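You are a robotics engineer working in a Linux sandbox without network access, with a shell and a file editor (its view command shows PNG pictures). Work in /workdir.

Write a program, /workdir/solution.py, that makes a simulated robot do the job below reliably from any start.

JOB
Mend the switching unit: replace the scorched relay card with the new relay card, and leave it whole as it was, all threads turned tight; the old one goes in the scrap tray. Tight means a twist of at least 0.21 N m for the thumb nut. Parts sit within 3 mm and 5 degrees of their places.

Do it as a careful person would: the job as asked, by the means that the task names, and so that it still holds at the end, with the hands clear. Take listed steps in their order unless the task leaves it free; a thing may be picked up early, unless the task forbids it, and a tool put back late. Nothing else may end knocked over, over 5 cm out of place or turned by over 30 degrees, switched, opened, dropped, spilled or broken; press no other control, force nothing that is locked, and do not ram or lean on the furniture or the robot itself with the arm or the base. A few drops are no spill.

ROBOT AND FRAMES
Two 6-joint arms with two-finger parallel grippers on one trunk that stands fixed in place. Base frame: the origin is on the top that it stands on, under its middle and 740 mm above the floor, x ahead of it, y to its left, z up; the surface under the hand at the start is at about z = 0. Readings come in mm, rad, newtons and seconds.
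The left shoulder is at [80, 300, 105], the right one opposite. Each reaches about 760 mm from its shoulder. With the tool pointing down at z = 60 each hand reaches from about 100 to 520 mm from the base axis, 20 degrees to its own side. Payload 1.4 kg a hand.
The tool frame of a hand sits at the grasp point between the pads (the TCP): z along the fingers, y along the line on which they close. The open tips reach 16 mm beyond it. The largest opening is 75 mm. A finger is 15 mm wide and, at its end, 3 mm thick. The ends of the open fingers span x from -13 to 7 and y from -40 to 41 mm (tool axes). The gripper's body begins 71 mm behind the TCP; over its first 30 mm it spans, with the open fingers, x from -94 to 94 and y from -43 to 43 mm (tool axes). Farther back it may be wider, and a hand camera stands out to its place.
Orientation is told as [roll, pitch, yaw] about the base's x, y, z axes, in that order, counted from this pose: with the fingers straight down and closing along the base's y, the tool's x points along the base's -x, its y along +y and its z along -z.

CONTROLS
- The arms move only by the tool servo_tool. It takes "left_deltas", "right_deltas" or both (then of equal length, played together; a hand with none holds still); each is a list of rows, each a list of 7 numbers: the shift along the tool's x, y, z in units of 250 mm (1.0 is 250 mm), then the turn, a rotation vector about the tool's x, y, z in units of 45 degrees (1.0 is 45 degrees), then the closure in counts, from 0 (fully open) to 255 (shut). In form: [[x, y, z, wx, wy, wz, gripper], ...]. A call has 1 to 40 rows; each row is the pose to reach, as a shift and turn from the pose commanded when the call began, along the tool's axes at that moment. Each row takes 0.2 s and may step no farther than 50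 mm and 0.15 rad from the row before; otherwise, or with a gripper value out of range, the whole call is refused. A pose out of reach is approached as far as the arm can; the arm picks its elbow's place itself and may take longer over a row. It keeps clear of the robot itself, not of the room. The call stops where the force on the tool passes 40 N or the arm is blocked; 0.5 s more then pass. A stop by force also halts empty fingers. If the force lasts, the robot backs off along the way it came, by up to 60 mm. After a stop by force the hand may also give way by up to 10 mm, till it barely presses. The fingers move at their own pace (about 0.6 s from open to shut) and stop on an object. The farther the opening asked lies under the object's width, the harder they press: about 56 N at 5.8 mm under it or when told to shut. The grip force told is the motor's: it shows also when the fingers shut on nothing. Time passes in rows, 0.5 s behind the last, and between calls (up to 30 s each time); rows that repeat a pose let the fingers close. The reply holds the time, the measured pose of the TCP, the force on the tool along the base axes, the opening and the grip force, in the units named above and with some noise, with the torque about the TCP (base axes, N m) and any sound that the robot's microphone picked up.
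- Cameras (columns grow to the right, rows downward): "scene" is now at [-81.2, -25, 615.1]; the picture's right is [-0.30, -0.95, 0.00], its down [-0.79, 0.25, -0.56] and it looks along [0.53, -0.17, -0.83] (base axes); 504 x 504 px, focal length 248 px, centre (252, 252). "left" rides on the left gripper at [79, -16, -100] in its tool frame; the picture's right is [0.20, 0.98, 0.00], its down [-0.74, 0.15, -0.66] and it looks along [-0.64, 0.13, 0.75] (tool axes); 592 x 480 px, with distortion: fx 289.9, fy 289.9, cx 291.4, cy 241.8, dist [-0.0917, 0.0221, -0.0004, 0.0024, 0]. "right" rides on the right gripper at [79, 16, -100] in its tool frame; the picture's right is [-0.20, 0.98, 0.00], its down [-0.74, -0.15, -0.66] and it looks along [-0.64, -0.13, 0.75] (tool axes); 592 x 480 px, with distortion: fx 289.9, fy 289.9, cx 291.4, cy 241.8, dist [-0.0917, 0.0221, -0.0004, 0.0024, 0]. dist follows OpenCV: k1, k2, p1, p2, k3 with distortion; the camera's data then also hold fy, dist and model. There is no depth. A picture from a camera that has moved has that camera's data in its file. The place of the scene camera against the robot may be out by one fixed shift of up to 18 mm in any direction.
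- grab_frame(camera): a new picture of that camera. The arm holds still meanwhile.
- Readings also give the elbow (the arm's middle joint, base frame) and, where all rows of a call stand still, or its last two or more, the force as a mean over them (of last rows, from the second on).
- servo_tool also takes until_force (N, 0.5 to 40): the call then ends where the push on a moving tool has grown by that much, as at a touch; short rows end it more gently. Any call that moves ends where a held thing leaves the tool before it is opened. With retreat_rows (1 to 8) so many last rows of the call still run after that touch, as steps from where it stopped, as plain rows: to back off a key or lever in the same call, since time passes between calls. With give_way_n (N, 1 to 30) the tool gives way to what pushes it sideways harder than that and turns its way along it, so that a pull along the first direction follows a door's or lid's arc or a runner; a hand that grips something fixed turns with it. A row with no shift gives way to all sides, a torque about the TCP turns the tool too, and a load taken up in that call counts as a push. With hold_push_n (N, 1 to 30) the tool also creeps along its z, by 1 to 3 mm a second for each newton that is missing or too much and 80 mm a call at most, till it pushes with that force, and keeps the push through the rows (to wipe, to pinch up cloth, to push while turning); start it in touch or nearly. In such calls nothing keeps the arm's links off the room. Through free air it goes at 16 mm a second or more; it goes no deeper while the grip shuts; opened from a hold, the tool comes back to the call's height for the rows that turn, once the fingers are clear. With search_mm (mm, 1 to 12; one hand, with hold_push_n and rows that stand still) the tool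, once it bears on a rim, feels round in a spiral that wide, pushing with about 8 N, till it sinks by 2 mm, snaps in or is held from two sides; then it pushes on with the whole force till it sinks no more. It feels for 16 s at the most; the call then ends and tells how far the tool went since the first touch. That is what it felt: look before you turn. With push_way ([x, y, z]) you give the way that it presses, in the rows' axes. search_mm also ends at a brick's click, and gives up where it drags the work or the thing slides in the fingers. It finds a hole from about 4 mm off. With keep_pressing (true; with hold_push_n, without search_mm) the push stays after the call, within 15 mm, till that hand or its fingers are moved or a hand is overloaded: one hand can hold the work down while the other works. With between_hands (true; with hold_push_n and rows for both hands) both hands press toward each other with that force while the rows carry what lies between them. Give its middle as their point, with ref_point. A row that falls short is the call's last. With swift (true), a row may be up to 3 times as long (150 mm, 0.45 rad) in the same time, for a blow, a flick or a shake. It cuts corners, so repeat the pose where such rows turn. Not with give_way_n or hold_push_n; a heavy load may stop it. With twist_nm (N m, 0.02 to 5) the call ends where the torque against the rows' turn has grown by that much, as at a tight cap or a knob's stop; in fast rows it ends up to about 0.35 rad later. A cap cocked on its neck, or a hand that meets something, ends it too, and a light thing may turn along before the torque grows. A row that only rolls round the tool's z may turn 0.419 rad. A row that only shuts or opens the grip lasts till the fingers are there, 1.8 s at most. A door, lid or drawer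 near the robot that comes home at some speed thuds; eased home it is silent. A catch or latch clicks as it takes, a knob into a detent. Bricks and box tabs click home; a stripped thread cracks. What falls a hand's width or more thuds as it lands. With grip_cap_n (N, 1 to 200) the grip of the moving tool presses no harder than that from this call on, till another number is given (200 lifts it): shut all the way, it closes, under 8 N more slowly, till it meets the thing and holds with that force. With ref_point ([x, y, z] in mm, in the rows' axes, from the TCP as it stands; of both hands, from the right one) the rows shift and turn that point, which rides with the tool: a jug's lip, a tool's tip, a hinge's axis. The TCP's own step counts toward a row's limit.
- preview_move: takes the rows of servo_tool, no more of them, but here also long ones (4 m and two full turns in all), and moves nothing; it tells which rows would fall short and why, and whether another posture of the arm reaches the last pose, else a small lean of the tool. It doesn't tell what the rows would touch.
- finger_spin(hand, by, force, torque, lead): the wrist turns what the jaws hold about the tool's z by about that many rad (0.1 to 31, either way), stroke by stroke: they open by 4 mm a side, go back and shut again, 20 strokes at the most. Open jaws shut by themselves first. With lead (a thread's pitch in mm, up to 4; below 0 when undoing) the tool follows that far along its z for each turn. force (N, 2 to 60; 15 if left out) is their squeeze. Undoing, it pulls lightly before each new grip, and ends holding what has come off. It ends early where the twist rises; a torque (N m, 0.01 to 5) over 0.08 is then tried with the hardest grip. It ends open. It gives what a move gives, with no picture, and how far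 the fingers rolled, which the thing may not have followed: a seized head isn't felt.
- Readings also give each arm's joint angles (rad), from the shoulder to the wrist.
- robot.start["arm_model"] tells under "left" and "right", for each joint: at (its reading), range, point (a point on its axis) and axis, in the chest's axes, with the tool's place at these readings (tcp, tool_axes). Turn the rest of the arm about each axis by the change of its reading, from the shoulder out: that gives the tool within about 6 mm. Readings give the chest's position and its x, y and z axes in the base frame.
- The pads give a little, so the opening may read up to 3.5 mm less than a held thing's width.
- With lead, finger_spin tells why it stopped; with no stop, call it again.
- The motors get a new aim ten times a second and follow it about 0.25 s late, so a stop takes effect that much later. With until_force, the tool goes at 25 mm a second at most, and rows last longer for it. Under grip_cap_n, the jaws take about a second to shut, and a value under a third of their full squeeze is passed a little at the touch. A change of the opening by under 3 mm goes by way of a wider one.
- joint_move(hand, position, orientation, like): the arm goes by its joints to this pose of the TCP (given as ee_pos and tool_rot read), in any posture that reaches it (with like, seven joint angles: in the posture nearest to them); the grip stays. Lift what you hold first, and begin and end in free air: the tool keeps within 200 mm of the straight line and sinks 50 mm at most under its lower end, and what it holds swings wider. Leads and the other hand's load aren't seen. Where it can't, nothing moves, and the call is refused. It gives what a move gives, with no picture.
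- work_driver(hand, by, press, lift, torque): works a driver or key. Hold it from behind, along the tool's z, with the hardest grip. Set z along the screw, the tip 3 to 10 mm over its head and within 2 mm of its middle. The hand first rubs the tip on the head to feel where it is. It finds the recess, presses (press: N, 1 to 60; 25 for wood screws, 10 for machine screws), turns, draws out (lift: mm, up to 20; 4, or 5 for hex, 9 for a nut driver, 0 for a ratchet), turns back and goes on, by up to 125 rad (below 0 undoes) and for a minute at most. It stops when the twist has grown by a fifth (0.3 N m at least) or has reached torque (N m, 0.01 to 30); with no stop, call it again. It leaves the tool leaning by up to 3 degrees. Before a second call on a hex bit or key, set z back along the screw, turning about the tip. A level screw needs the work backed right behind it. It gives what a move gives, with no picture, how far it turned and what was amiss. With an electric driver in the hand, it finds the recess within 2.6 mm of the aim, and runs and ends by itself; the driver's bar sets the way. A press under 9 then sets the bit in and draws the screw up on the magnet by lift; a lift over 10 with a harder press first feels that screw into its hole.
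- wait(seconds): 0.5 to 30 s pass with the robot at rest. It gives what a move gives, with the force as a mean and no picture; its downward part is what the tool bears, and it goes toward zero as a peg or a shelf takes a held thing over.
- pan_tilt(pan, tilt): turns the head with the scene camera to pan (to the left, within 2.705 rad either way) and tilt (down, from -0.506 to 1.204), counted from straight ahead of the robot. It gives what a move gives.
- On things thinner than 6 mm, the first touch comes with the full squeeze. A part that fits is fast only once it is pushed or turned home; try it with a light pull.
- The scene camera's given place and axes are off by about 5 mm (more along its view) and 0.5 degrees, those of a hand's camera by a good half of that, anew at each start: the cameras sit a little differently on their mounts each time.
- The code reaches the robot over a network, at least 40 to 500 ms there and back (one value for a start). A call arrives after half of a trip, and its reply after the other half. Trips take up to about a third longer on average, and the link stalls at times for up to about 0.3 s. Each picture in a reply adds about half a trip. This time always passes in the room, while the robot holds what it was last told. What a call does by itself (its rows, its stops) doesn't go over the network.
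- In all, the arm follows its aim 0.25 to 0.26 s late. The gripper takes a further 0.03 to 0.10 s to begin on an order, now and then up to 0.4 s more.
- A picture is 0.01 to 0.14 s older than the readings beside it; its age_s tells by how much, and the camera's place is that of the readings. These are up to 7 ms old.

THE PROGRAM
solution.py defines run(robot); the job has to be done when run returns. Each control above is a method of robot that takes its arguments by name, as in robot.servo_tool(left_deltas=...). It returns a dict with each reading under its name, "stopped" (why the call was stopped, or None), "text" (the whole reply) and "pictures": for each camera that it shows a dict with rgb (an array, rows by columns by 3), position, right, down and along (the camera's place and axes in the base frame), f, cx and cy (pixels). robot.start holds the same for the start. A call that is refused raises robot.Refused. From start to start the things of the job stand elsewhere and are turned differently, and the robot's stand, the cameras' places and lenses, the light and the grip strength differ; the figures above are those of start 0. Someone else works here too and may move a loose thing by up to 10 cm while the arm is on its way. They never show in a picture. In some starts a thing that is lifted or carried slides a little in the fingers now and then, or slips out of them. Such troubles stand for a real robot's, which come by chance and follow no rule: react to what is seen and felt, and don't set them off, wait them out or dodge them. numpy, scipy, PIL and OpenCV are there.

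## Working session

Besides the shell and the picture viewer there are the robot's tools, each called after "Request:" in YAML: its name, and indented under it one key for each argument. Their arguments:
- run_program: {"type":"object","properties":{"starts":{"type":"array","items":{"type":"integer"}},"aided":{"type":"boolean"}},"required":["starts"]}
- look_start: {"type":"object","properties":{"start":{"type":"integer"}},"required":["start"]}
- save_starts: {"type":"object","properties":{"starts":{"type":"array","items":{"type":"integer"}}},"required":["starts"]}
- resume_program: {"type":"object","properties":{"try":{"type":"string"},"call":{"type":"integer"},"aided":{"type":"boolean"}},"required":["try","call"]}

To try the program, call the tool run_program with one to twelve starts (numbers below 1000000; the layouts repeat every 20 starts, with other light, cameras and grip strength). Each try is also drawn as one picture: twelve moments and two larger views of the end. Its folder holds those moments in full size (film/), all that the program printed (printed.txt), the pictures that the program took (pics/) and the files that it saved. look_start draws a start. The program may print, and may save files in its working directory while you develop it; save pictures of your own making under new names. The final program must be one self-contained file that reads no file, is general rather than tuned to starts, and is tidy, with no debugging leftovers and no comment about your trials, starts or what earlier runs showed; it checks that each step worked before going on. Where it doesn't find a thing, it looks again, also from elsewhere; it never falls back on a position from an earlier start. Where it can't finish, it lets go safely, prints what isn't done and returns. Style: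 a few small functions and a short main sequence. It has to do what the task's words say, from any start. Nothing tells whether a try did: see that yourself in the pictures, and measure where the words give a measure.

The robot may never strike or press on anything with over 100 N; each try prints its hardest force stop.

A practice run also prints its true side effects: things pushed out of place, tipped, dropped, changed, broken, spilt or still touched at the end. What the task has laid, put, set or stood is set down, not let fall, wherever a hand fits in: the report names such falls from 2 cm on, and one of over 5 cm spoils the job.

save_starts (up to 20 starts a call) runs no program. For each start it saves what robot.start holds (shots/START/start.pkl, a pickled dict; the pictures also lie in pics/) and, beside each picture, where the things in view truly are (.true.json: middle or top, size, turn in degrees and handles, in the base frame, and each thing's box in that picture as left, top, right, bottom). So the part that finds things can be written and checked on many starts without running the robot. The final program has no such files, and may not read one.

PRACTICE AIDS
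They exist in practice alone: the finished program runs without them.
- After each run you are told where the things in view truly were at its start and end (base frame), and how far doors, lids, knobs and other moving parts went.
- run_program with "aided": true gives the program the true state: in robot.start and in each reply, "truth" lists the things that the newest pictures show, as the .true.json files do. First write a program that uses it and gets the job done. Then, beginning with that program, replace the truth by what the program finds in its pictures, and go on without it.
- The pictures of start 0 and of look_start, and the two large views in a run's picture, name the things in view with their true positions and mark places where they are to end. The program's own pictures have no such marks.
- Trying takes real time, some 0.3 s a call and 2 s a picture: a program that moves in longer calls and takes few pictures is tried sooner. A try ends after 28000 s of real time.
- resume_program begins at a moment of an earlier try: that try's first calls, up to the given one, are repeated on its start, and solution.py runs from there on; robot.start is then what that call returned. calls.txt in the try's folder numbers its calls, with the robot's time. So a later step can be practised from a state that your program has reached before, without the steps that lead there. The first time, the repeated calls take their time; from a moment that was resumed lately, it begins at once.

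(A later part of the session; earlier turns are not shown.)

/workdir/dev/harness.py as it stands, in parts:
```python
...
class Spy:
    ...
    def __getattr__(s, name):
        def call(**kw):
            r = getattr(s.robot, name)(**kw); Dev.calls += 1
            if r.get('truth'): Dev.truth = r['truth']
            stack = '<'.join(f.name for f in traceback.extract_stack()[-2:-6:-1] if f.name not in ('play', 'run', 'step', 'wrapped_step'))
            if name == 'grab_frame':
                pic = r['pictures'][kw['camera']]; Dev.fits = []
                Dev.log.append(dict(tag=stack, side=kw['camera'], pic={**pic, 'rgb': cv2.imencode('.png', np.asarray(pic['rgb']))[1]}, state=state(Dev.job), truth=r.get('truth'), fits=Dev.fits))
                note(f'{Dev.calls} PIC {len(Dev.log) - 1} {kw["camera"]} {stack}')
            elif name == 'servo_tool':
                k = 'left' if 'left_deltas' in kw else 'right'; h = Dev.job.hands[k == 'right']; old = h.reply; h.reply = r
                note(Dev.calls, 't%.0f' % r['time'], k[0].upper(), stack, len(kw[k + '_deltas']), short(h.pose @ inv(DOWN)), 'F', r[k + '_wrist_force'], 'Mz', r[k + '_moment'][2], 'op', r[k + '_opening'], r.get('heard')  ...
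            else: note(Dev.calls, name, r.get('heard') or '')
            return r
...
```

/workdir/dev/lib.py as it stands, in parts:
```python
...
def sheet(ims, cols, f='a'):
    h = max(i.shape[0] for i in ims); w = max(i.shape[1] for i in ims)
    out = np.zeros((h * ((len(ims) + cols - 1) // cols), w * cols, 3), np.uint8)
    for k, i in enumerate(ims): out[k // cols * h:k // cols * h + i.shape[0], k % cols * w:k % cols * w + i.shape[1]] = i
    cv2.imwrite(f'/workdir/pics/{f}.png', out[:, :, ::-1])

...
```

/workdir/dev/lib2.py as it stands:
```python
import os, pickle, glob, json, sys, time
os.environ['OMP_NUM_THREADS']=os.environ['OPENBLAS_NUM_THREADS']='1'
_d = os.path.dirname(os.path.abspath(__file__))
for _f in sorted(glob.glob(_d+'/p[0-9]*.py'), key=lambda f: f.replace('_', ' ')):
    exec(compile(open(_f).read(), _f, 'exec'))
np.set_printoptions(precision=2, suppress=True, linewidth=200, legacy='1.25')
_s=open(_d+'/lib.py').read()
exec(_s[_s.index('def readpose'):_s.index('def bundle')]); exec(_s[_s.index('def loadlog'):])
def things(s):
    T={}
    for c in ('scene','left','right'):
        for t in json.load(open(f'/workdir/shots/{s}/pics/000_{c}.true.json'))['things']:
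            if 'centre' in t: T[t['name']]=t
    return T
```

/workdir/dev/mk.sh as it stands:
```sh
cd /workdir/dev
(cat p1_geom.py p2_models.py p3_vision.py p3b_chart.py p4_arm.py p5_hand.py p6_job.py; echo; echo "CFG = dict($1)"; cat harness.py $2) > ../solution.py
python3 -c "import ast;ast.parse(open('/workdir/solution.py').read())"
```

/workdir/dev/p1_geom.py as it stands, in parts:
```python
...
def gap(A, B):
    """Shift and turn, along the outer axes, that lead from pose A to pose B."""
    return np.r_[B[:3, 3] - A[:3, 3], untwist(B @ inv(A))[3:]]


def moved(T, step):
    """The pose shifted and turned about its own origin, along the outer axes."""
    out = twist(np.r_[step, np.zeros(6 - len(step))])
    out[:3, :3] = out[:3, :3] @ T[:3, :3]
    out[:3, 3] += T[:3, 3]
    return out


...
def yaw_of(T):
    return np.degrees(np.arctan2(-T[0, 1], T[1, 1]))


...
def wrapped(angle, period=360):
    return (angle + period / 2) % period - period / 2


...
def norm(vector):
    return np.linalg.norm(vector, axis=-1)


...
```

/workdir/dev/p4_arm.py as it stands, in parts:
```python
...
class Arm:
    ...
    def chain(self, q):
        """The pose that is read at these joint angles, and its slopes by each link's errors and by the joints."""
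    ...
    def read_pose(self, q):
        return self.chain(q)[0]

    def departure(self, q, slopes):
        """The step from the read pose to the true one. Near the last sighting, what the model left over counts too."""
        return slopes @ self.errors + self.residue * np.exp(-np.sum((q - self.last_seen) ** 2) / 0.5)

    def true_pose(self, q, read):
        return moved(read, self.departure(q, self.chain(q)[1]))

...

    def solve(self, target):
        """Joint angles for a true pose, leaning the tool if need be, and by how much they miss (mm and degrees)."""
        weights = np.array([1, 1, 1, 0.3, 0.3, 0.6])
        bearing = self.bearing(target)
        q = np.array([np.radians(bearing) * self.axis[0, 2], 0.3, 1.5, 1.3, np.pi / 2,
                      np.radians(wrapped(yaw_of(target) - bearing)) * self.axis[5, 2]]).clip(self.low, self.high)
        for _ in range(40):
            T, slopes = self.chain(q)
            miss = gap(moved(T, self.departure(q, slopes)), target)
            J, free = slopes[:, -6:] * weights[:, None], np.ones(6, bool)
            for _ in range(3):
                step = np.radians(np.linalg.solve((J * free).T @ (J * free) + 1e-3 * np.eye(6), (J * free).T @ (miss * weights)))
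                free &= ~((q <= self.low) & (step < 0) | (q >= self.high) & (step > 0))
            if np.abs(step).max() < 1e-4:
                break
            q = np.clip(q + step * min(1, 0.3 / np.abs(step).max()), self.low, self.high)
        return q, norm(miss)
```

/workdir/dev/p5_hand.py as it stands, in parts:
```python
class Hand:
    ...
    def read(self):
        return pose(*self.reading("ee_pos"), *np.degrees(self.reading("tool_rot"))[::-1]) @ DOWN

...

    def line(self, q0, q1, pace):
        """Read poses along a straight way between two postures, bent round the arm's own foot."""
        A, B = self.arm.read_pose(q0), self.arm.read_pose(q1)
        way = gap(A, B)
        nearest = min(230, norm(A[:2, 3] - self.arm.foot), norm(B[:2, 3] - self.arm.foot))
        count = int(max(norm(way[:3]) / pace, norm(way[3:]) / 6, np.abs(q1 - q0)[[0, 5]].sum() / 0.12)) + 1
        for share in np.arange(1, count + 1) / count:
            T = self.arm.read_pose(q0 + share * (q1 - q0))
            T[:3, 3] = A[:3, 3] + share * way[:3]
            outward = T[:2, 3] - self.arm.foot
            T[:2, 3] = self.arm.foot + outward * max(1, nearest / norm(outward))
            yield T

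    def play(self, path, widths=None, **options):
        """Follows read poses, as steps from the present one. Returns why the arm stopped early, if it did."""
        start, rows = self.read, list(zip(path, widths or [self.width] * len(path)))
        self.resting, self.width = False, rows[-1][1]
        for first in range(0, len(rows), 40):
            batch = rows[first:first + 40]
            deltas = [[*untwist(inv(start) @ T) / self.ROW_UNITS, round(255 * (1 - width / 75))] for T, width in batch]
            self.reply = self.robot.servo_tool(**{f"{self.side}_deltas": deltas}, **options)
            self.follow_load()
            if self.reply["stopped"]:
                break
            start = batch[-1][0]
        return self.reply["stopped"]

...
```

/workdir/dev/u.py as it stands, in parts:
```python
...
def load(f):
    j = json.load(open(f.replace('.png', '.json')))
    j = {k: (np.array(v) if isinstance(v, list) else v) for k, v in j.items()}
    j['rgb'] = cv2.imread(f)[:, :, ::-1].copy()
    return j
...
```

```bash
cd /workdir/runs; cat 009*/dev.txt | cut -c1-170; cd ../dev; python3 - <<'E'
from lib2 import *
ims=[]
for f in sorted(glob.glob('/workdir/runs/009*/log.pkl')):
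    L=pickle.load(open(f,'rb')); ims+=[cv2.imdecode(e['pic']['rgb'],1) for e in L[:2]+L[4:5]]
sheet(ims,3)
E
```

```text
==== step 0 find_things  call 0 real 0 cpu 1
1 pan_tilt 
2 t3 L move<pass_through<rest 6 [291.6 264.7 169.6  -0.1  -0.4  -8.5] F [2.3, 0.4, 0.8] Mz -0.07 op 75.1  
3 t6 R move<pass_through<rest 9 [ 215.9 -471.6  168.8   -0.1   -0.3  -47.9] F [-0.6, 0.6, 0.2] Mz -0.02 op 75.2  
4 PIC 0 scene survey<find_things
     unit q0.77 n573 innov [ 0.4  4.8 -0.   0.  -0.  -0.3]
     leaflet q0.89 n659 [116.1  35.4   0.    0.   -0.  -10.1] d [-4.  -0.2  0.  -0.  -0.   0.2] err [-93.9  15.4  -0.5] true yaw -10.0 tilt 0
     scrap tray q0.55 n180 [ -46.6 -325.5   -0.     0.    -0.    -2.2] d [-11.9  -1.9  -0.    0.    0.   -1.9] err [ 0.4 -6.5 -0. ] true yaw -2.0 tilt 0
     new relay card q0.69 n186 [ 56.  331.7   0.   -0.   -0.   11.9] d [ 0.5 -1.3  0.  -0.  -0.   2.2] err [-2.   1.7 -1.7] true yaw 193.0 tilt 4
==== step 1 get_bearings  call 4 real 13 cpu 10
5 t19 L move<pass_through<travel 13 [241.9 -61.2 121.5  -1.1  -2.6 -42.8] F [-3.4, 6.9, -3.3] Mz -0.03 op 75.1  
6 t20 L jaws<get_bearings 1 [241.8 -61.4 120.7  -1.1  -2.5 -42.8] F [-1.8, 2.6, -1.3] Mz -0.03 op 75.1  
7 PIC 1 left look<get_bearings
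     unit q0.78 n429 innov [  6.5 -13.5  -5.1  -0.7  -0.7   0.5]
8 t24 L move<pass_through<travel 15 [223.6 -13.2 115.5   0.3   0.1  37.3] F [-2.9, 2.1, -1.8] Mz -0.07 op 75.1  
9 t24 L jaws<get_bearings 1 [223.4 -13.3 115.5   0.3   0.1  37.3] F [-0.8, -0.6, -0.4] Mz -0.07 op 75.1  
10 PIC 2 left look<get_bearings
     unit q0.93 n305 innov [-2.3 -0.9  1.1 -0.2  0.3 -0.1]
11 t30 L move<pass_through<travel 26 [ 246.4  -30.5  118.2   -0.     0.2 -110.1] F [1.7, -2.6, 1.1] Mz 0.04 op 75.1  
12 t31 L jaws<get_bearings 1 [ 246.2  -29.7  118.1   -0.     0.2 -110.1] F [0.6, -2.5, 0.4] Mz 0.0 op 75.1  
13 PIC 3 left look<get_bearings
     unit q0.83 n396 innov [-0.8 -0.2 -0.6  0.4 -0.2  0.2]
==== step 2 get_bearings  call 13 real 23 cpu 11
14 t36 L move<pass_through<rest 18 [290.5 262.8 169.3   0.   -1.6  -9.4] F [5.1, -3.4, 1.9] Mz 0.08 op 75.1  
15 t39 R move<pass_through<travel 16 [ 240.7 -143.2  121.2    0.5    0.4   20.4] F [-0.7, -1.8, -1.2] Mz -0.02 op 75.2  
16 t40 R jaws<get_bearings 1 [ 240.7 -143.3  121.3    0.5    0.4   20.3] F [0.1, -1.3, -0.8] Mz 0.01 op 75.2  
17 PIC 4 right look<get_bearings
     unit q0.84 n485 innov [ 6.1 -5.8 -2.8  1.3 -2.  -1.3]
18 t44 R move<pass_through<travel 16 [ 230.9 -188.8  119.5    0.9   -0.1  -66.8] F [2.6, 1.2, 1.6] Mz 0.07 op 75.2  
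19 t45 R jaws<get_bearings 1 [ 230.6 -188.8  119.5    0.9   -0.2  -66.6] F [0.8, 0.5, 0.2] Mz 0.04 op 75.2  
20 PIC 5 right look<get_bearings
     unit q0.92 n279 innov [ 0.9 -0.6  0.7  0.4 -0.8  0.2]
21 t51 R move<pass_through<travel 27 [ 247.  -171.9  118.5    0.4    0.2   83.8] F [-2.4, -2.8, -1.8] Mz -0.11 op 75.2  
22 t52 R jaws<get_bearings 1 [ 246.6 -172.   118.7    0.4    0.3   83.9] F [0.5, 0.9, 0.7] Mz 0.0 op 75.2  
23 PIC 6 right look<get_bearings
     unit q0.91 n425 innov [-0.7  1.  -0.9  0.2 -0.1 -0.1]
==== step 3 <lambda>  call 23 real 32 cpu 12
==== step 0 find_things  call 0 real 0 cpu 1
1 pan_tilt 
2 t4 L move<pass_through<rest 9 [227.7 456.7 168.4   0.2   0.   43.2] F [-1.5, -3.7, -3.1] Mz 0.05 op 74.9  
3 t6 R move<pass_through<rest 6 [ 293.6 -280.2  168.3    0.2    0.2    4.8] F [5.5, -0.7, 3.0] Mz -0.02 op 75.2  
4 PIC 0 scene survey<find_things
     unit q0.78 n578 innov [-0.5  0.2 -0.   0.  -0.  -0.4]
     leaflet q0.68 n513 [111.9 -17.9  -0.   -0.    0.    5.4] d [-2.1  1.  -0.  -0.   0.  -0.1] 
     scrap tray q0.87 n280 [  -5.  -327.3   -0.     0.     0.    -7.3] d [-2.6 -0.3 -0.   0.   0.   3.1] err [ 1.  -2.3 -0. ] true yaw -7.0 tilt 0
     new relay card q0.68 n236 [-36.4 325.5   0.    0.   -0.  -52.4] d [-0.1 -1.8 -0.  -0.  -0.  -2. ] err [ 2.6  1.5 -5.7] true yaw -54.0 tilt 14
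==== step 1 get_bearings  call 4 real 12 cpu 10
5 t19 L move<pass_through<travel 14 [342.  136.6 121.3  -0.3  -0.4 -10.1] F [-3.7, 3.3, -1.1] Mz -0.05 op 74.9  
6 t20 L jaws<get_bearings 1 [342.3 136.5 121.3  -0.3  -0.3 -10.1] F [-0.8, 1.6, -0.5] Mz 0.0 op 74.9  
7 PIC 1 left look<get_bearings
     unit q0.84 n455 innov [  3.4 -14.7  -1.   -0.4  -2.1   1.6]
8 t24 L move<pass_through<travel 16 [320.8 184.4 117.8   0.4  -0.3  75.6] F [-1.1, 2.2, -2.1] Mz -0.06 op 74.9  
9 t25 L jaws<get_bearings 1 [321.5 185.  118.    0.3  -0.2  75.7] F [1.2, -0.8, -0.3] Mz -0.02 op 74.9  
10 PIC 2 left look<get_bearings
     unit q0.88 n225 innov [-3.1 -2.2  0.5 -0.1  0.   0. ]
11 t31 L move<pass_through<travel 27 [341.5 167.2 119.3  -0.1  -0.1 -74.6] F [4.2, -2.7, 2.4] Mz 0.09 op 74.9  
12 t32 L jaws<get_bearings 1 [341.4 167.3 119.2  -0.2   0.  -74.6] F [1.8, 0.2, 1.2] Mz -0.01 op 74.9  
13 PIC 3 left look<get_bearings
     unit q0.88 n411 innov [-1.5 -0.7 -0.1  0.3 -0.7  0.2]
==== step 2 get_bearings  call 13 real 23 cpu 11
14 t37 L move<pass_through<rest 21 [229.8 457.6 168.7  -0.1  -3.   42.2] F [-1.4, -1.7, -0.4] Mz 0.03 op 74.9  
15 t40 R move<pass_through<travel 13 [336.5  55.  119.8   3.1  -9.4  31.3] F [-7.5, -9.8, -5.2] Mz 0.05 op 75.2  
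16 t41 R jaws<get_bearings 1 [336.8  54.9 120.    3.1  -9.5  31.3] F [-3.4, -3.1, -2.2] Mz -0.01 op 75.2  
17 PIC 4 right look<get_bearings
     unit q0.77 n431 innov [  9.2 -22.7  -7.7  -3.6   1.4   1.7]
18 t45 R move<pass_through<travel 16 [322.3   7.5 116.4  -0.9  -0.2 -50.2] F [6.7, 8.3, 4.1] Mz 0.08 op 75.2  
19 t46 R jaws<get_bearings 1 [321.8   7.5 115.8  -1.   -0.2 -50.1] F [1.2, 2.1, 0.1] Mz 0.02 op 75.2  
20 PIC 5 right look<get_bearings
     unit q0.91 n279 innov [ 0.8 -0.   0.1 -0.2 -0.4  0.1]
21 t50 R move<pass_through<travel 26 [339.4  18.7 120.    1.7  -3.8  23.6] F [-9.0, -9.2, -6.6] Mz -0.06 op 75.2  
22 t50 R jaws<get_bearings 1 [339.3  20.5 119.9   1.7  -4.   24. ] F [-2.8, -2.7, -1.9] Mz -0.02 op 75.2  
23 PIC 6 right look<get_bearings
     unit q0.94 n499 innov [ 1.1  1.3  0.   0.2 -0.2 -0.1]
==== step 3 <lambda>  call 23 real 31 cpu 12
```

View /workdir/pics/a.png

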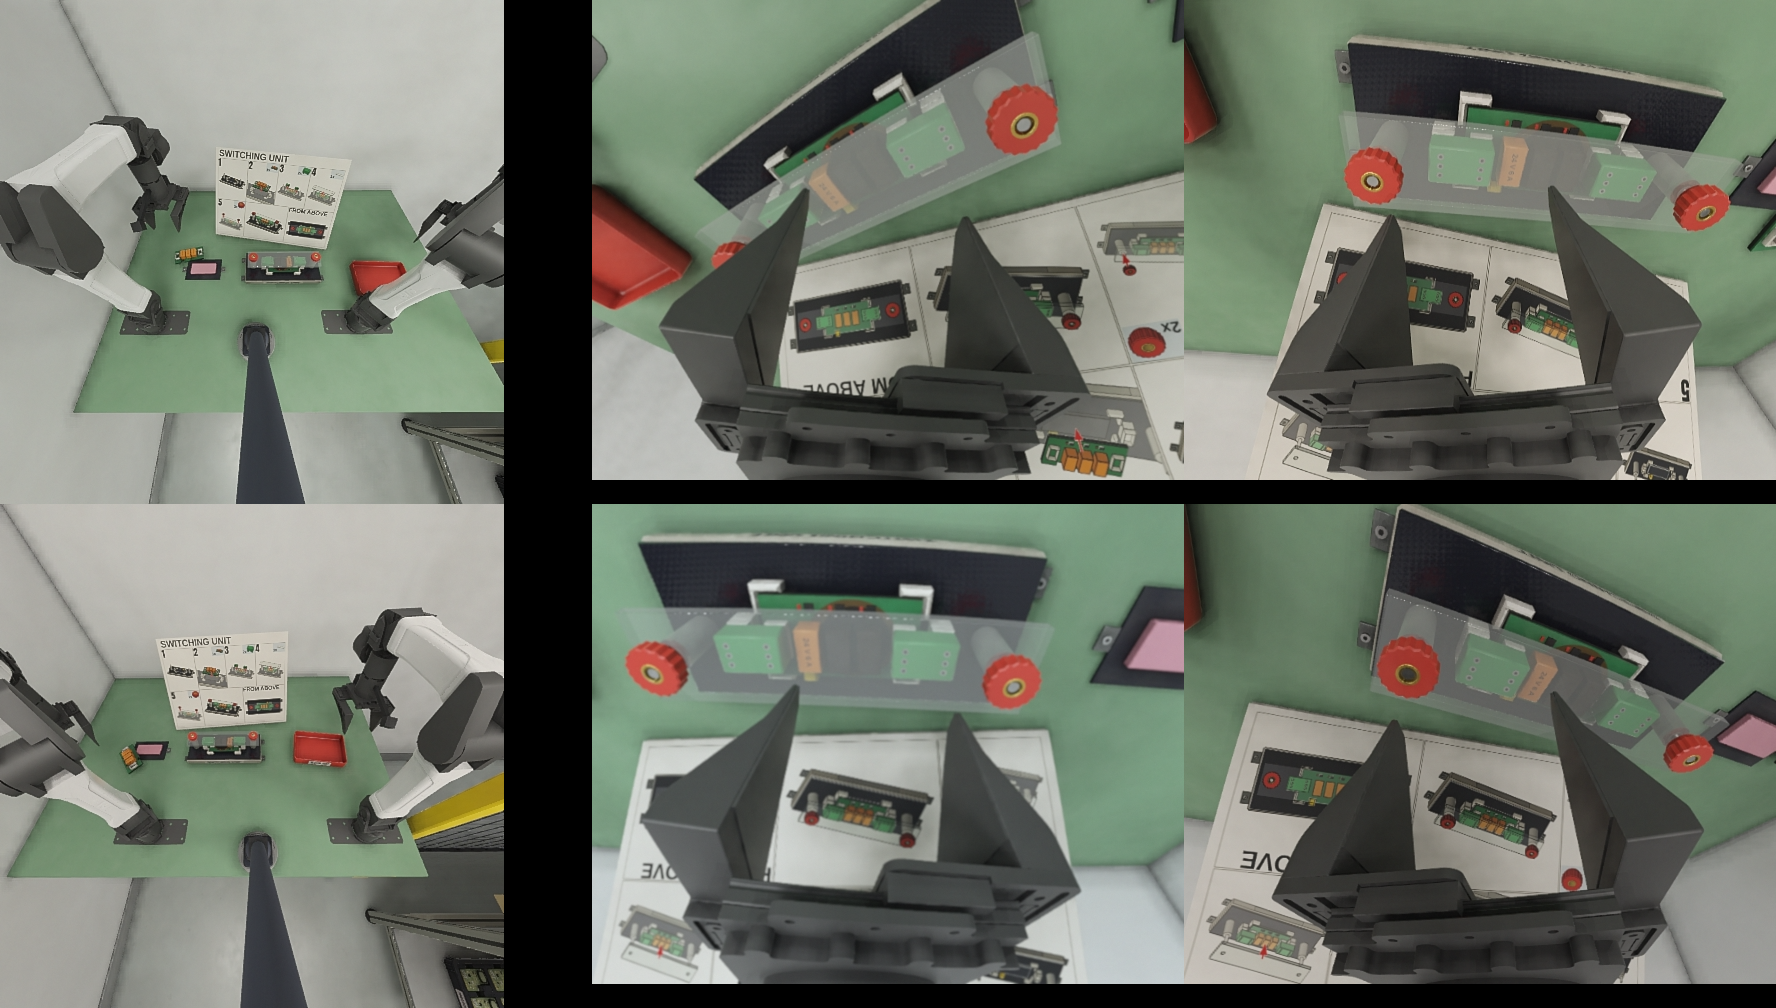

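```bash
cd /workdir/dev; python3 - <<'E'
s=open('p5_hand.py').read()
a=s.index("    def line"); b=s.index("    def play")
s=s[:a]+'''    def line(self, q0, q1, pace):
        """Read poses along a straight way between two postures, bent round the arm's own foot."""
        A, B = self.arm.true_pose(q0), self.arm.true_pose(q1)
        way = gap(A, B)
        nearest = min(230, norm(A[:2, 3] - self.arm.foot), norm(B[:2, 3] - self.arm.foot))
        count = int(max(norm(way[:3]) / pace, norm(way[3:]) / 6, np.abs(q1 - q0)[[0, 5]].sum() / 0.12)) + 1
        for share in np.arange(1, count + 1) / count:
            q = q0 + share * (q1 - q0)
            T = self.arm.true_pose(q)
            T[:3, 3] = A[:3, 3] + share * way[:3]
            outward = T[:2, 3] - self.arm.foot
            T[:2, 3] = self.arm.foot + outward * max(1, nearest / norm(outward))
            yield self.arm.read_pose(self.arm.solve(T, q)[0])

'''+s[b:]
s=s.replace('''        start, rows = self.read, list(zip(path, widths or [self.width] * len(path)))
''','''        start, rows = self.read, []
        for A, B, width in zip([start] + path, path, widths or [self.width] * len(path)):
            way = gap(A, B)
            count = int(max(norm(way[:3]) / 48, norm(way[3:]) / 8.2) / (3 if options.get("swift") else 1)) + 1
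            rows += [(moved(A, way * (k + 1) / count), width) for k in range(count)]
''')
open('p5_hand.py','w').write(s)
s=open('p4_arm.py').read()
s=s.replace('''    def true_pose(self, q, read):
        return moved(read, self.departure(q, self.chain(q)[1]))''','''    def true_pose(self, q, read=None):
        T, slopes = self.chain(q)
        return moved(T if read is None else read, self.departure(q, slopes))''')
s=s.replace("def solve(self, target):","def solve(self, target, q=None):").replace('''        bearing = self.bearing(target)
        q = np.array([np.radians(bearing) * self.axis[0, 2], 0.3, 1.5, 1.3, np.pi / 2,
                      np.radians(wrapped(yaw_of(target) - bearing)) * self.axis[5, 2]]).clip(self.low, self.high)
''','''        if q is None:
            bearing = self.bearing(target)
            q = np.radians([bearing * self.axis[0, 2], 17, 86, 75, 90, wrapped(yaw_of(target) - bearing) * self.axis[5, 2]])
        q = q.clip(self.low, self.high)
''')
open('p4_arm.py','w').write(s)
s=open('harness.py').read()
s=s.replace("(r['stopped'] or '')[:150])","(r['stopped'] or '')[:150], *[l[:200] for l in r['text'].splitlines() if 'short' in l or 'reach' in l])")
open('harness.py','w').write(s)
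E
sh mk.sh ""
```

```text
(no output)
```

Request:
run_program:
  starts: [4,7,2,12]
  aided: true

```text
start 4: the program ran to its end; ended at 415 s after 230 calls; force stops 0; side effects: none; picture: runs/010_start4/film.png
truly, at the start (base frame, mm): relay card middle [296.0, 238.0, 13.0], turned 103.0 degrees; clear guard middle [238.0, -92.0, 68.0], turned -90.0 degrees; link plug middle [238.0, -40.0, 50.0], turned -90.0 degrees; thumb nut middle [238.0, 6.0, 79.0], turned -90.0 degrees; link plug middle [238.0, -144.0, 50.0], turned -90.0 degrees; thumb nut middle [238.0, -190.0, 79.0], turned -90.0 degrees; scorched relay card middle [238.0, -92.0, 41.0], turned -90.0 degrees; scrap tray top [191.0, -411.0, 4.0], turned -92.0 degrees; scrap tray middle [191.0, -411.0, 15.0], turned -92.0 degrees; leaflet middle [448.0, -72.0, 133.0], turned -100.0 degrees
truly, at the end (base frame, mm): relay card middle [296.0, 238.0, 13.0], turned 103.0 degrees; clear guard middle [117.0, -50.0, 4.0], turned -90.0 degrees; link plug middle [154.0, 116.0, 13.0], turned -91.0 degrees; thumb nut middle [84.0, 122.0, 8.0], turned -18.0 degrees; link plug middle [139.0, -216.0, 13.0], turned -90.0 degrees; thumb nut middle [273.0, -290.0, 8.0], turned -71.0 degrees; scorched relay card middle [192.0, -410.0, 15.0], turned -92.0 degrees; scrap tray top [191.0, -411.0, 4.0], turned -92.0 degrees; scrap tray middle [191.0, -411.0, 15.0], turned -92.0 degrees; leaflet middle [453.0, -72.0, 133.0], turned -99.0 degrees
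t call last):
  File "solution.py", line 1103, in run
    try: _run(spy)
         ~~~~^^^^^
  File "solution.py", line 1029, in run
    step(job, *what)
    ~~~~^^^^^^^^^^^^
  File "solution.py", line 1092, in wrapped_step
    try: return f(job, *a)
                ~^^^^^^^^^
  File "solution.py", line 906, in scrap
    set_down(job, hand, job.tray.pose @ within)
    ~~~~~~~~^^^^^^^^^^^^^^^^^^^^^^^^^^^^^^^^^^^
  File "solution.py", line 886, in set_down
    raise Trouble(f"the {part.name} did not stay where it was put")
<run_path>.Trouble: the scorched relay card did not stay where it was put

calls 230 pics 38 real 231 cpu 29 last step 8

start 7: the program ran to its end; ended at 143 s after 65 calls; force stops 1, the hardest at 42 N; side effects: su nut0 is still touched; picture: runs/010_start7/film.png
truly, at the start (base frame, mm): relay card middle [299.0, 432.0, 17.0], turned -144.0 degrees; clear guard middle [338.0, 108.0, 68.0], turned -90.0 degrees; link plug middle [338.0, 160.0, 50.0], turned -90.0 degrees; thumb nut middle [338.0, 206.0, 79.0], turned -90.0 degrees; link plug middle [338.0, 56.0, 50.0], turned -90.0 degrees; thumb nut middle [338.0, 10.0, 79.0], turned -90.0 degrees; scorched relay card middle [338.0, 108.0, 41.0], turned -90.0 degrees; scrap tray top [332.0, -217.0, 4.0], turned -97.0 degrees; scrap tray middle [332.0, -217.0, 15.0], turned -97.0 degrees; leaflet middle [545.0, 100.0, 133.0], turned -85.0 degrees
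truly, at the end (base frame, mm): relay card middle [299.0, 432.0, 17.0], turned -144.0 degrees; clear guard middle [338.0, 108.0, 68.0], turned -90.0 degrees; link plug middle [338.0, 160.0, 50.0], turned -90.0 degrees; thumb nut middle [338.0, 206.0, 86.0], turned 0.0 degrees; link plug middle [338.0, 56.0, 50.0], turned -90.0 degrees; thumb nut middle [338.0, 10.0, 79.0], turned -90.0 degrees; scorched relay card middle [338.0, 108.0, 41.0], turned -90.0 degrees; scrap tray top [332.0, -217.0, 4.0], turned -97.0 degrees; scrap tray middle [332.0, -217.0, 15.0], turned -97.0 degrees; leaflet middle [545.0, 100.0, 133.0], turned -85.0 degrees
~~~~~~~~~^^^^^^^^^^^^^^^^^^^^^^^
  File "solution.py", line 604, in travel
    self.pass_through(max(self.pose, self.aloft(self.pose), key=lambda T: T[2, 3]), self.aloft(target))
    ~~~~~~~~~~~~~~~~~^^^^^^^^^^^^^^^^^^^^^^^^^^^^^^^^^^^^^^^^^^^^^^^^^^^^^^^^^^^^^^^^^^^^^^^^^^^^^^^^^^
  File "solution.py", line 588, in pass_through
    raise Trouble(f"the {self.side} hand was {self.reply['stopped']}")
<run_path>.Trouble: the left hand was stopped in row 2 (left hand): the force on the tool passed its limit at 42 N (the readings are from after the stop); the commanded pose is now the measured one

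calls 65 pics 10 real 86 cpu 14 last step 3

start 2: the program ran to its end; ended at 420 s after 222 calls; force stops 0; side effects: none; picture: runs/010_start2/film.png
truly, at the start (base frame, mm): relay card middle [426.0, 234.0, 11.0], turned 112.0 degrees; clear guard middle [338.0, 58.0, 68.0], turned -90.0 degrees; link plug middle [338.0, 110.0, 50.0], turned -90.0 degrees; thumb nut middle [338.0, 156.0, 79.0], turned -90.0 degrees; link plug middle [338.0, 6.0, 50.0], turned -90.0 degrees; thumb nut middle [338.0, -40.0, 79.0], turned -90.0 degrees; scorched relay card middle [338.0, 58.0, 41.0], turned -90.0 degrees; scrap tray top [223.0, -201.0, 4.0], turned -72.0 degrees; scrap tray middle [223.0, -201.0, 15.0], turned -72.0 degrees; leaflet middle [618.0, 71.0, 133.0], turned -89.0 degrees
truly, at the end (base frame, mm): relay card middle [426.0, 234.0, 11.0], turned 112.0 degrees; clear guard middle [222.0, 51.0, 4.0], turned -90.0 degrees; link plug middle [149.0, 113.0, 13.0], turned -90.0 degrees; thumb nut middle [223.0, 219.0, 8.0], turned -53.0 degrees; link plug middle [150.0, 28.0, 13.0], turned -90.0 degrees; thumb nut middle [149.0, -44.0, 8.0], turned -16.0 degrees; scorched relay card middle [225.0, -202.0, 15.0], turned -72.0 degrees; scrap tray top [223.0, -201.0, 4.0], turned -72.0 degrees; scrap tray middle [223.0, -201.0, 15.0], turned -72.0 degrees
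t call last):
  File "solution.py", line 1103, in run
    try: _run(spy)
         ~~~~^^^^^
  File "solution.py", line 1029, in run
    step(job, *what)
    ~~~~^^^^^^^^^^^^
  File "solution.py", line 1092, in wrapped_step
    try: return f(job, *a)
                ~^^^^^^^^^
  File "solution.py", line 906, in scrap
    set_down(job, hand, job.tray.pose @ within)
    ~~~~~~~~^^^^^^^^^^^^^^^^^^^^^^^^^^^^^^^^^^^
  File "solution.py", line 886, in set_down
    raise Trouble(f"the {part.name} did not stay where it was put")
<run_path>.Trouble: the scorched relay card did not stay where it was put

calls 222 pics 38 real 225 cpu 26 last step 8

start 12: the program ran to its end; ended at 457 s after 223 calls; force stops 0; side effects: none; picture: runs/010_start12/film.png
truly, at the start (base frame, mm): relay card middle [330.0, 309.0, 17.0], turned 151.0 degrees; clear guard middle [338.0, -42.0, 68.0], turned -90.0 degrees; link plug middle [338.0, 10.0, 50.0], turned -90.0 degrees; thumb nut middle [338.0, 56.0, 79.0], turned -90.0 degrees; link plug middle [338.0, -94.0, 50.0], turned -90.0 degrees; thumb nut middle [338.0, -140.0, 79.0], turned -90.0 degrees; scorched relay card middle [338.0, -42.0, 41.0], turned -90.0 degrees; scrap tray top [259.0, -326.0, 4.0], turned -73.0 degrees; scrap tray middle [259.0, -326.0, 15.0], turned -73.0 degrees; leaflet middle [574.0, -87.0, 133.0], turned -87.0 degrees
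truly, at the end (base frame, mm): relay card middle [330.0, 309.0, 17.0], turned 151.0 degrees; clear guard middle [222.0, -44.0, 4.0], turned -90.0 degrees; link plug middle [152.0, 14.0, 13.0], turned -90.0 degrees; thumb nut middle [223.0, 124.0, 8.0], turned -57.0 degrees; link plug middle [150.0, -68.0, 13.0], turned -90.0 degrees; thumb nut middle [149.0, -139.0, 8.0], turned -24.0 degrees; scorched relay card middle [258.0, -326.0, 15.0], turned 107.0 degrees; scrap tray top [259.0, -326.0, 4.0], turned -73.0 degrees; scrap tray middle [259.0, -326.0, 15.0], turned -73.0 degrees; leaflet middle [574.0, -87.0, 133.0], turned -87.0 degrees
t call last):
  File "solution.py", line 1103, in run
    try: _run(spy)
         ~~~~^^^^^
  File "solution.py", line 1029, in run
    step(job, *what)
    ~~~~^^^^^^^^^^^^
  File "solution.py", line 1092, in wrapped_step
    try: return f(job, *a)
                ~^^^^^^^^^
  File "solution.py", line 906, in scrap
    set_down(job, hand, job.tray.pose @ within)
    ~~~~~~~~^^^^^^^^^^^^^^^^^^^^^^^^^^^^^^^^^^^
  File "solution.py", line 886, in set_down
    raise Trouble(f"the {part.name} did not stay where it was put")
<run_path>.Trouble: the scorched relay card did not stay where it was put

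calls 223 pics 38 real 229 cpu 26 last step 8
```

```bash
cd /workdir/runs; for d in 010*; do echo $d; grep -B9 -m1 -E '^!!!!|Traceback' $d/dev.txt | cut -c1-220; done
```

```text
010_start12
     scorched relay card q0.94 n331 [ -81.9 -282.1   39.3   -0.8   -0.8 -163. ] d [0.  0.1 0.1 0.  0.1 0. ] err [ 1.3  0.8 -0.5] true yaw 197.0 tilt 1
     unit q0.00 n0 innov [-0.  0.  0. -0. -0. -0.]
219 t452 R move<pass_through<go 3 [ 260.1 -317.9   35.7   -0.1    0.6  -72.7] F [1.2, 0.8, 1.5] Mz -0.04 op 27.2  
220 t454 R move<set_down<scrap 7 [ 259.3 -318.1   28.8   -0.2    0.7  -72.7] F [0.3, 0.3, 0.3] Mz -0.04 op 27.2  stopped in row 6 (right hand): the force on the tool changed by as much as was asked; the commanded pose no
221 t455 R jaws<let_go<set_down 1 [ 259.3 -317.9   28.8   -0.2    0.7  -72.6] F [0.3, -0.2, -0.3] Mz -0.01 op 43.5  
222 t457 R move<pass_through<go 3 [ 259.4 -317.8   62.5   -0.4    0.7  -72.6] F [0.4, -0.2, -1.8] Mz -0.01 op 43.5  
223 PIC 37 right look<set_down<scrap
     unit q0.00 n0 innov [ 0. -0.  0. -0. -0. -0.]
     scorched relay card q0.00 n0 [ -79.7 -283.8    3.2   -0.3   -0.1 -163. ] d [-0.  0. -0.  0. -0.  0.] err [ 0.4  0.2 -0.6] true yaw 197.0 tilt 0
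!!!! TROUBLE the scorched relay card did not stay where it was put
010_start2
     scorched relay card q0.89 n294 [-116.6 -258.2   39.2   -0.1    0.    18.1] d [-0.   0.1  0.   0.1  0.1 -0. ] err [-1.6  0.8 -0.5] true yaw 18.0 tilt 1
     unit q0.84 n285 innov [ 0.1  0.2  0.  -0.1  0.  -0.2]
218 t415 R move<pass_through<go 3 [ 239.8 -208.8   35.4   -0.5  -12.9  108.4] F [-3.0, 0.6, 1.3] Mz -0.07 op 27.1  
219 t417 R move<set_down<scrap 8 [ 239.4 -208.    29.2   -0.5  -12.9  108.5] F [-0.1, -0.1, -0.1] Mz 0.05 op 27.1  stopped in row 5 (right hand): the force on the tool changed by as much as was asked; the commanded pose 
220 t418 R jaws<let_go<set_down 1 [ 239.5 -208.4   28.7   -0.2  -12.8  108.4] F [-0.7, -0.8, -0.9] Mz 0.01 op 43.1  
221 t420 R move<pass_through<go 3 [ 238.4 -208.7   61.8   -0.1  -12.7  108.5] F [3.2, 0.6, -0.3] Mz 0.06 op 43.1  
222 PIC 37 right look<set_down<scrap
     unit q0.82 n171 innov [ 0.8 -0.7  0.5 -0.  -0.1 -0.2]
     scorched relay card q0.00 n0 [-114.9 -258.5    4.7   -0.1    0.1   18.1] d [ 0.  0. -0. -0. -0.  0.] err [-1.9  1.5  1. ] true yaw 18.0 tilt 0
!!!! TROUBLE the scorched relay card did not stay where it was put
010_start4
     scorched relay card q0.88 n309 [ -47.6 -317.8   38.3   -1.1   -0.3   -2.3] d [ 0.1  0.  -0.1 -0.   0.  -0. ] err [ 1.3  0.4 -0.4] true yaw -2.0 tilt 1
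     unit q0.00 n0 innov [ 0.  0.  0. -0. -0.  0.]
226 t411 R move<pass_through<go 3 [ 203.3 -421.7   40.6   -1.     0.7   -2.2] F [2.3, -0.3, 1.8] Mz -0.04 op 52.0  
227 t412 R move<set_down<scrap 7 [ 204.6 -420.6   34.5   -1.     0.8   -1.9] F [-1.0, 0.0, 0.3] Mz 0.02 op 52.0  stopped in row 5 (right hand): the force on the tool changed by as much as was asked; the commanded pose no
228 t413 R jaws<let_go<set_down 1 [ 204.  -420.6   34.7   -1.1    0.8   -2.1] F [1.2, -0.6, -0.2] Mz -0.03 op 68.0  
229 t414 R move<pass_through<go 3 [ 204.2 -420.1   67.7   -1.2    1.    -2. ] F [-1.2, 0.1, -2.4] Mz 0.02 op 68.0  
230 PIC 37 right look<set_down<scrap
     unit q0.00 n0 innov [-0.  0.  0.  0.  0.  0.]
     scorched relay card q0.00 n0 [ -44.8 -318.7    4.3   -1.2   -0.3   -2.3] d [ 0.  0.  0.  0.  0. -0.] err [ 1.2 -0.4  0.6] true yaw -2.0 tilt 0
!!!! TROUBLE the scorched relay card did not stay where it was put
010_start7
57 t132 L unscrew 12 [ 341.4  193.    93.3   -0.4   -0.1 -125.4] F [2.5, -1.0, -0.7] Mz 0.06 op 48.1  
58 t133 L move<pass_through<go 1 [ 340.4  194.5   95.1    0.2   -0.1 -125.6] F [4.3, -3.7, 0.6] Mz 0.1 op 48.1  
59 t134 L move<pass_through<go 1 [ 339.8  194.4   95.9   -0.    -0.1 -125.7] F [-0.3, -0.8, -1.1] Mz 0.02 op 48.1  
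60 t135 L move<pass_through<go 1 [ 342.2  193.    99.     0.5    0.  -125.8] F [-0.7, 0.7, -0.5] Mz 0.03 op 48.1  
61 t138 L unscrew 11 [341.7 194.1 101.9  -0.2  -0.2  83.9] F [5.0, -2.5, 2.2] Mz -0.12 op 28.7  
62 t139 L move<pass_through<go 3 [339.8 193.5 102.2   0.4  -0.4  84. ] F [-4.9, 0.3, -10.0] Mz -0.07 op 28.7  
63 t140 L move<pass_through<go 3 [340.3 194.7 102.8   1.2  -0.4  84.1] F [-6.8, -2.4, -17.2] Mz 0.03 op 28.7  
64 t142 L move<pass_through<go 3 [340.5 194.6 103.7   2.1  -0.5  84.3] F [-1.8, -5.7, -22.3] Mz -0.03 op 28.7  
65 t142 L move<pass_through<travel 18 [342.4 194.4 102.6   3.   -0.9  83.9] F [4.9, -0.3, 3.5] Mz -0.02 op 28.8  stopped in row 2 (left hand): the force on the tool passed its limit at 42 N (the readings are from after t
!!!! TROUBLE the left hand was stopped in row 2 (left hand): the force on the tool passed its limit at 42 N (the readings are from after the stop); the commanded pose is now the measured one
```

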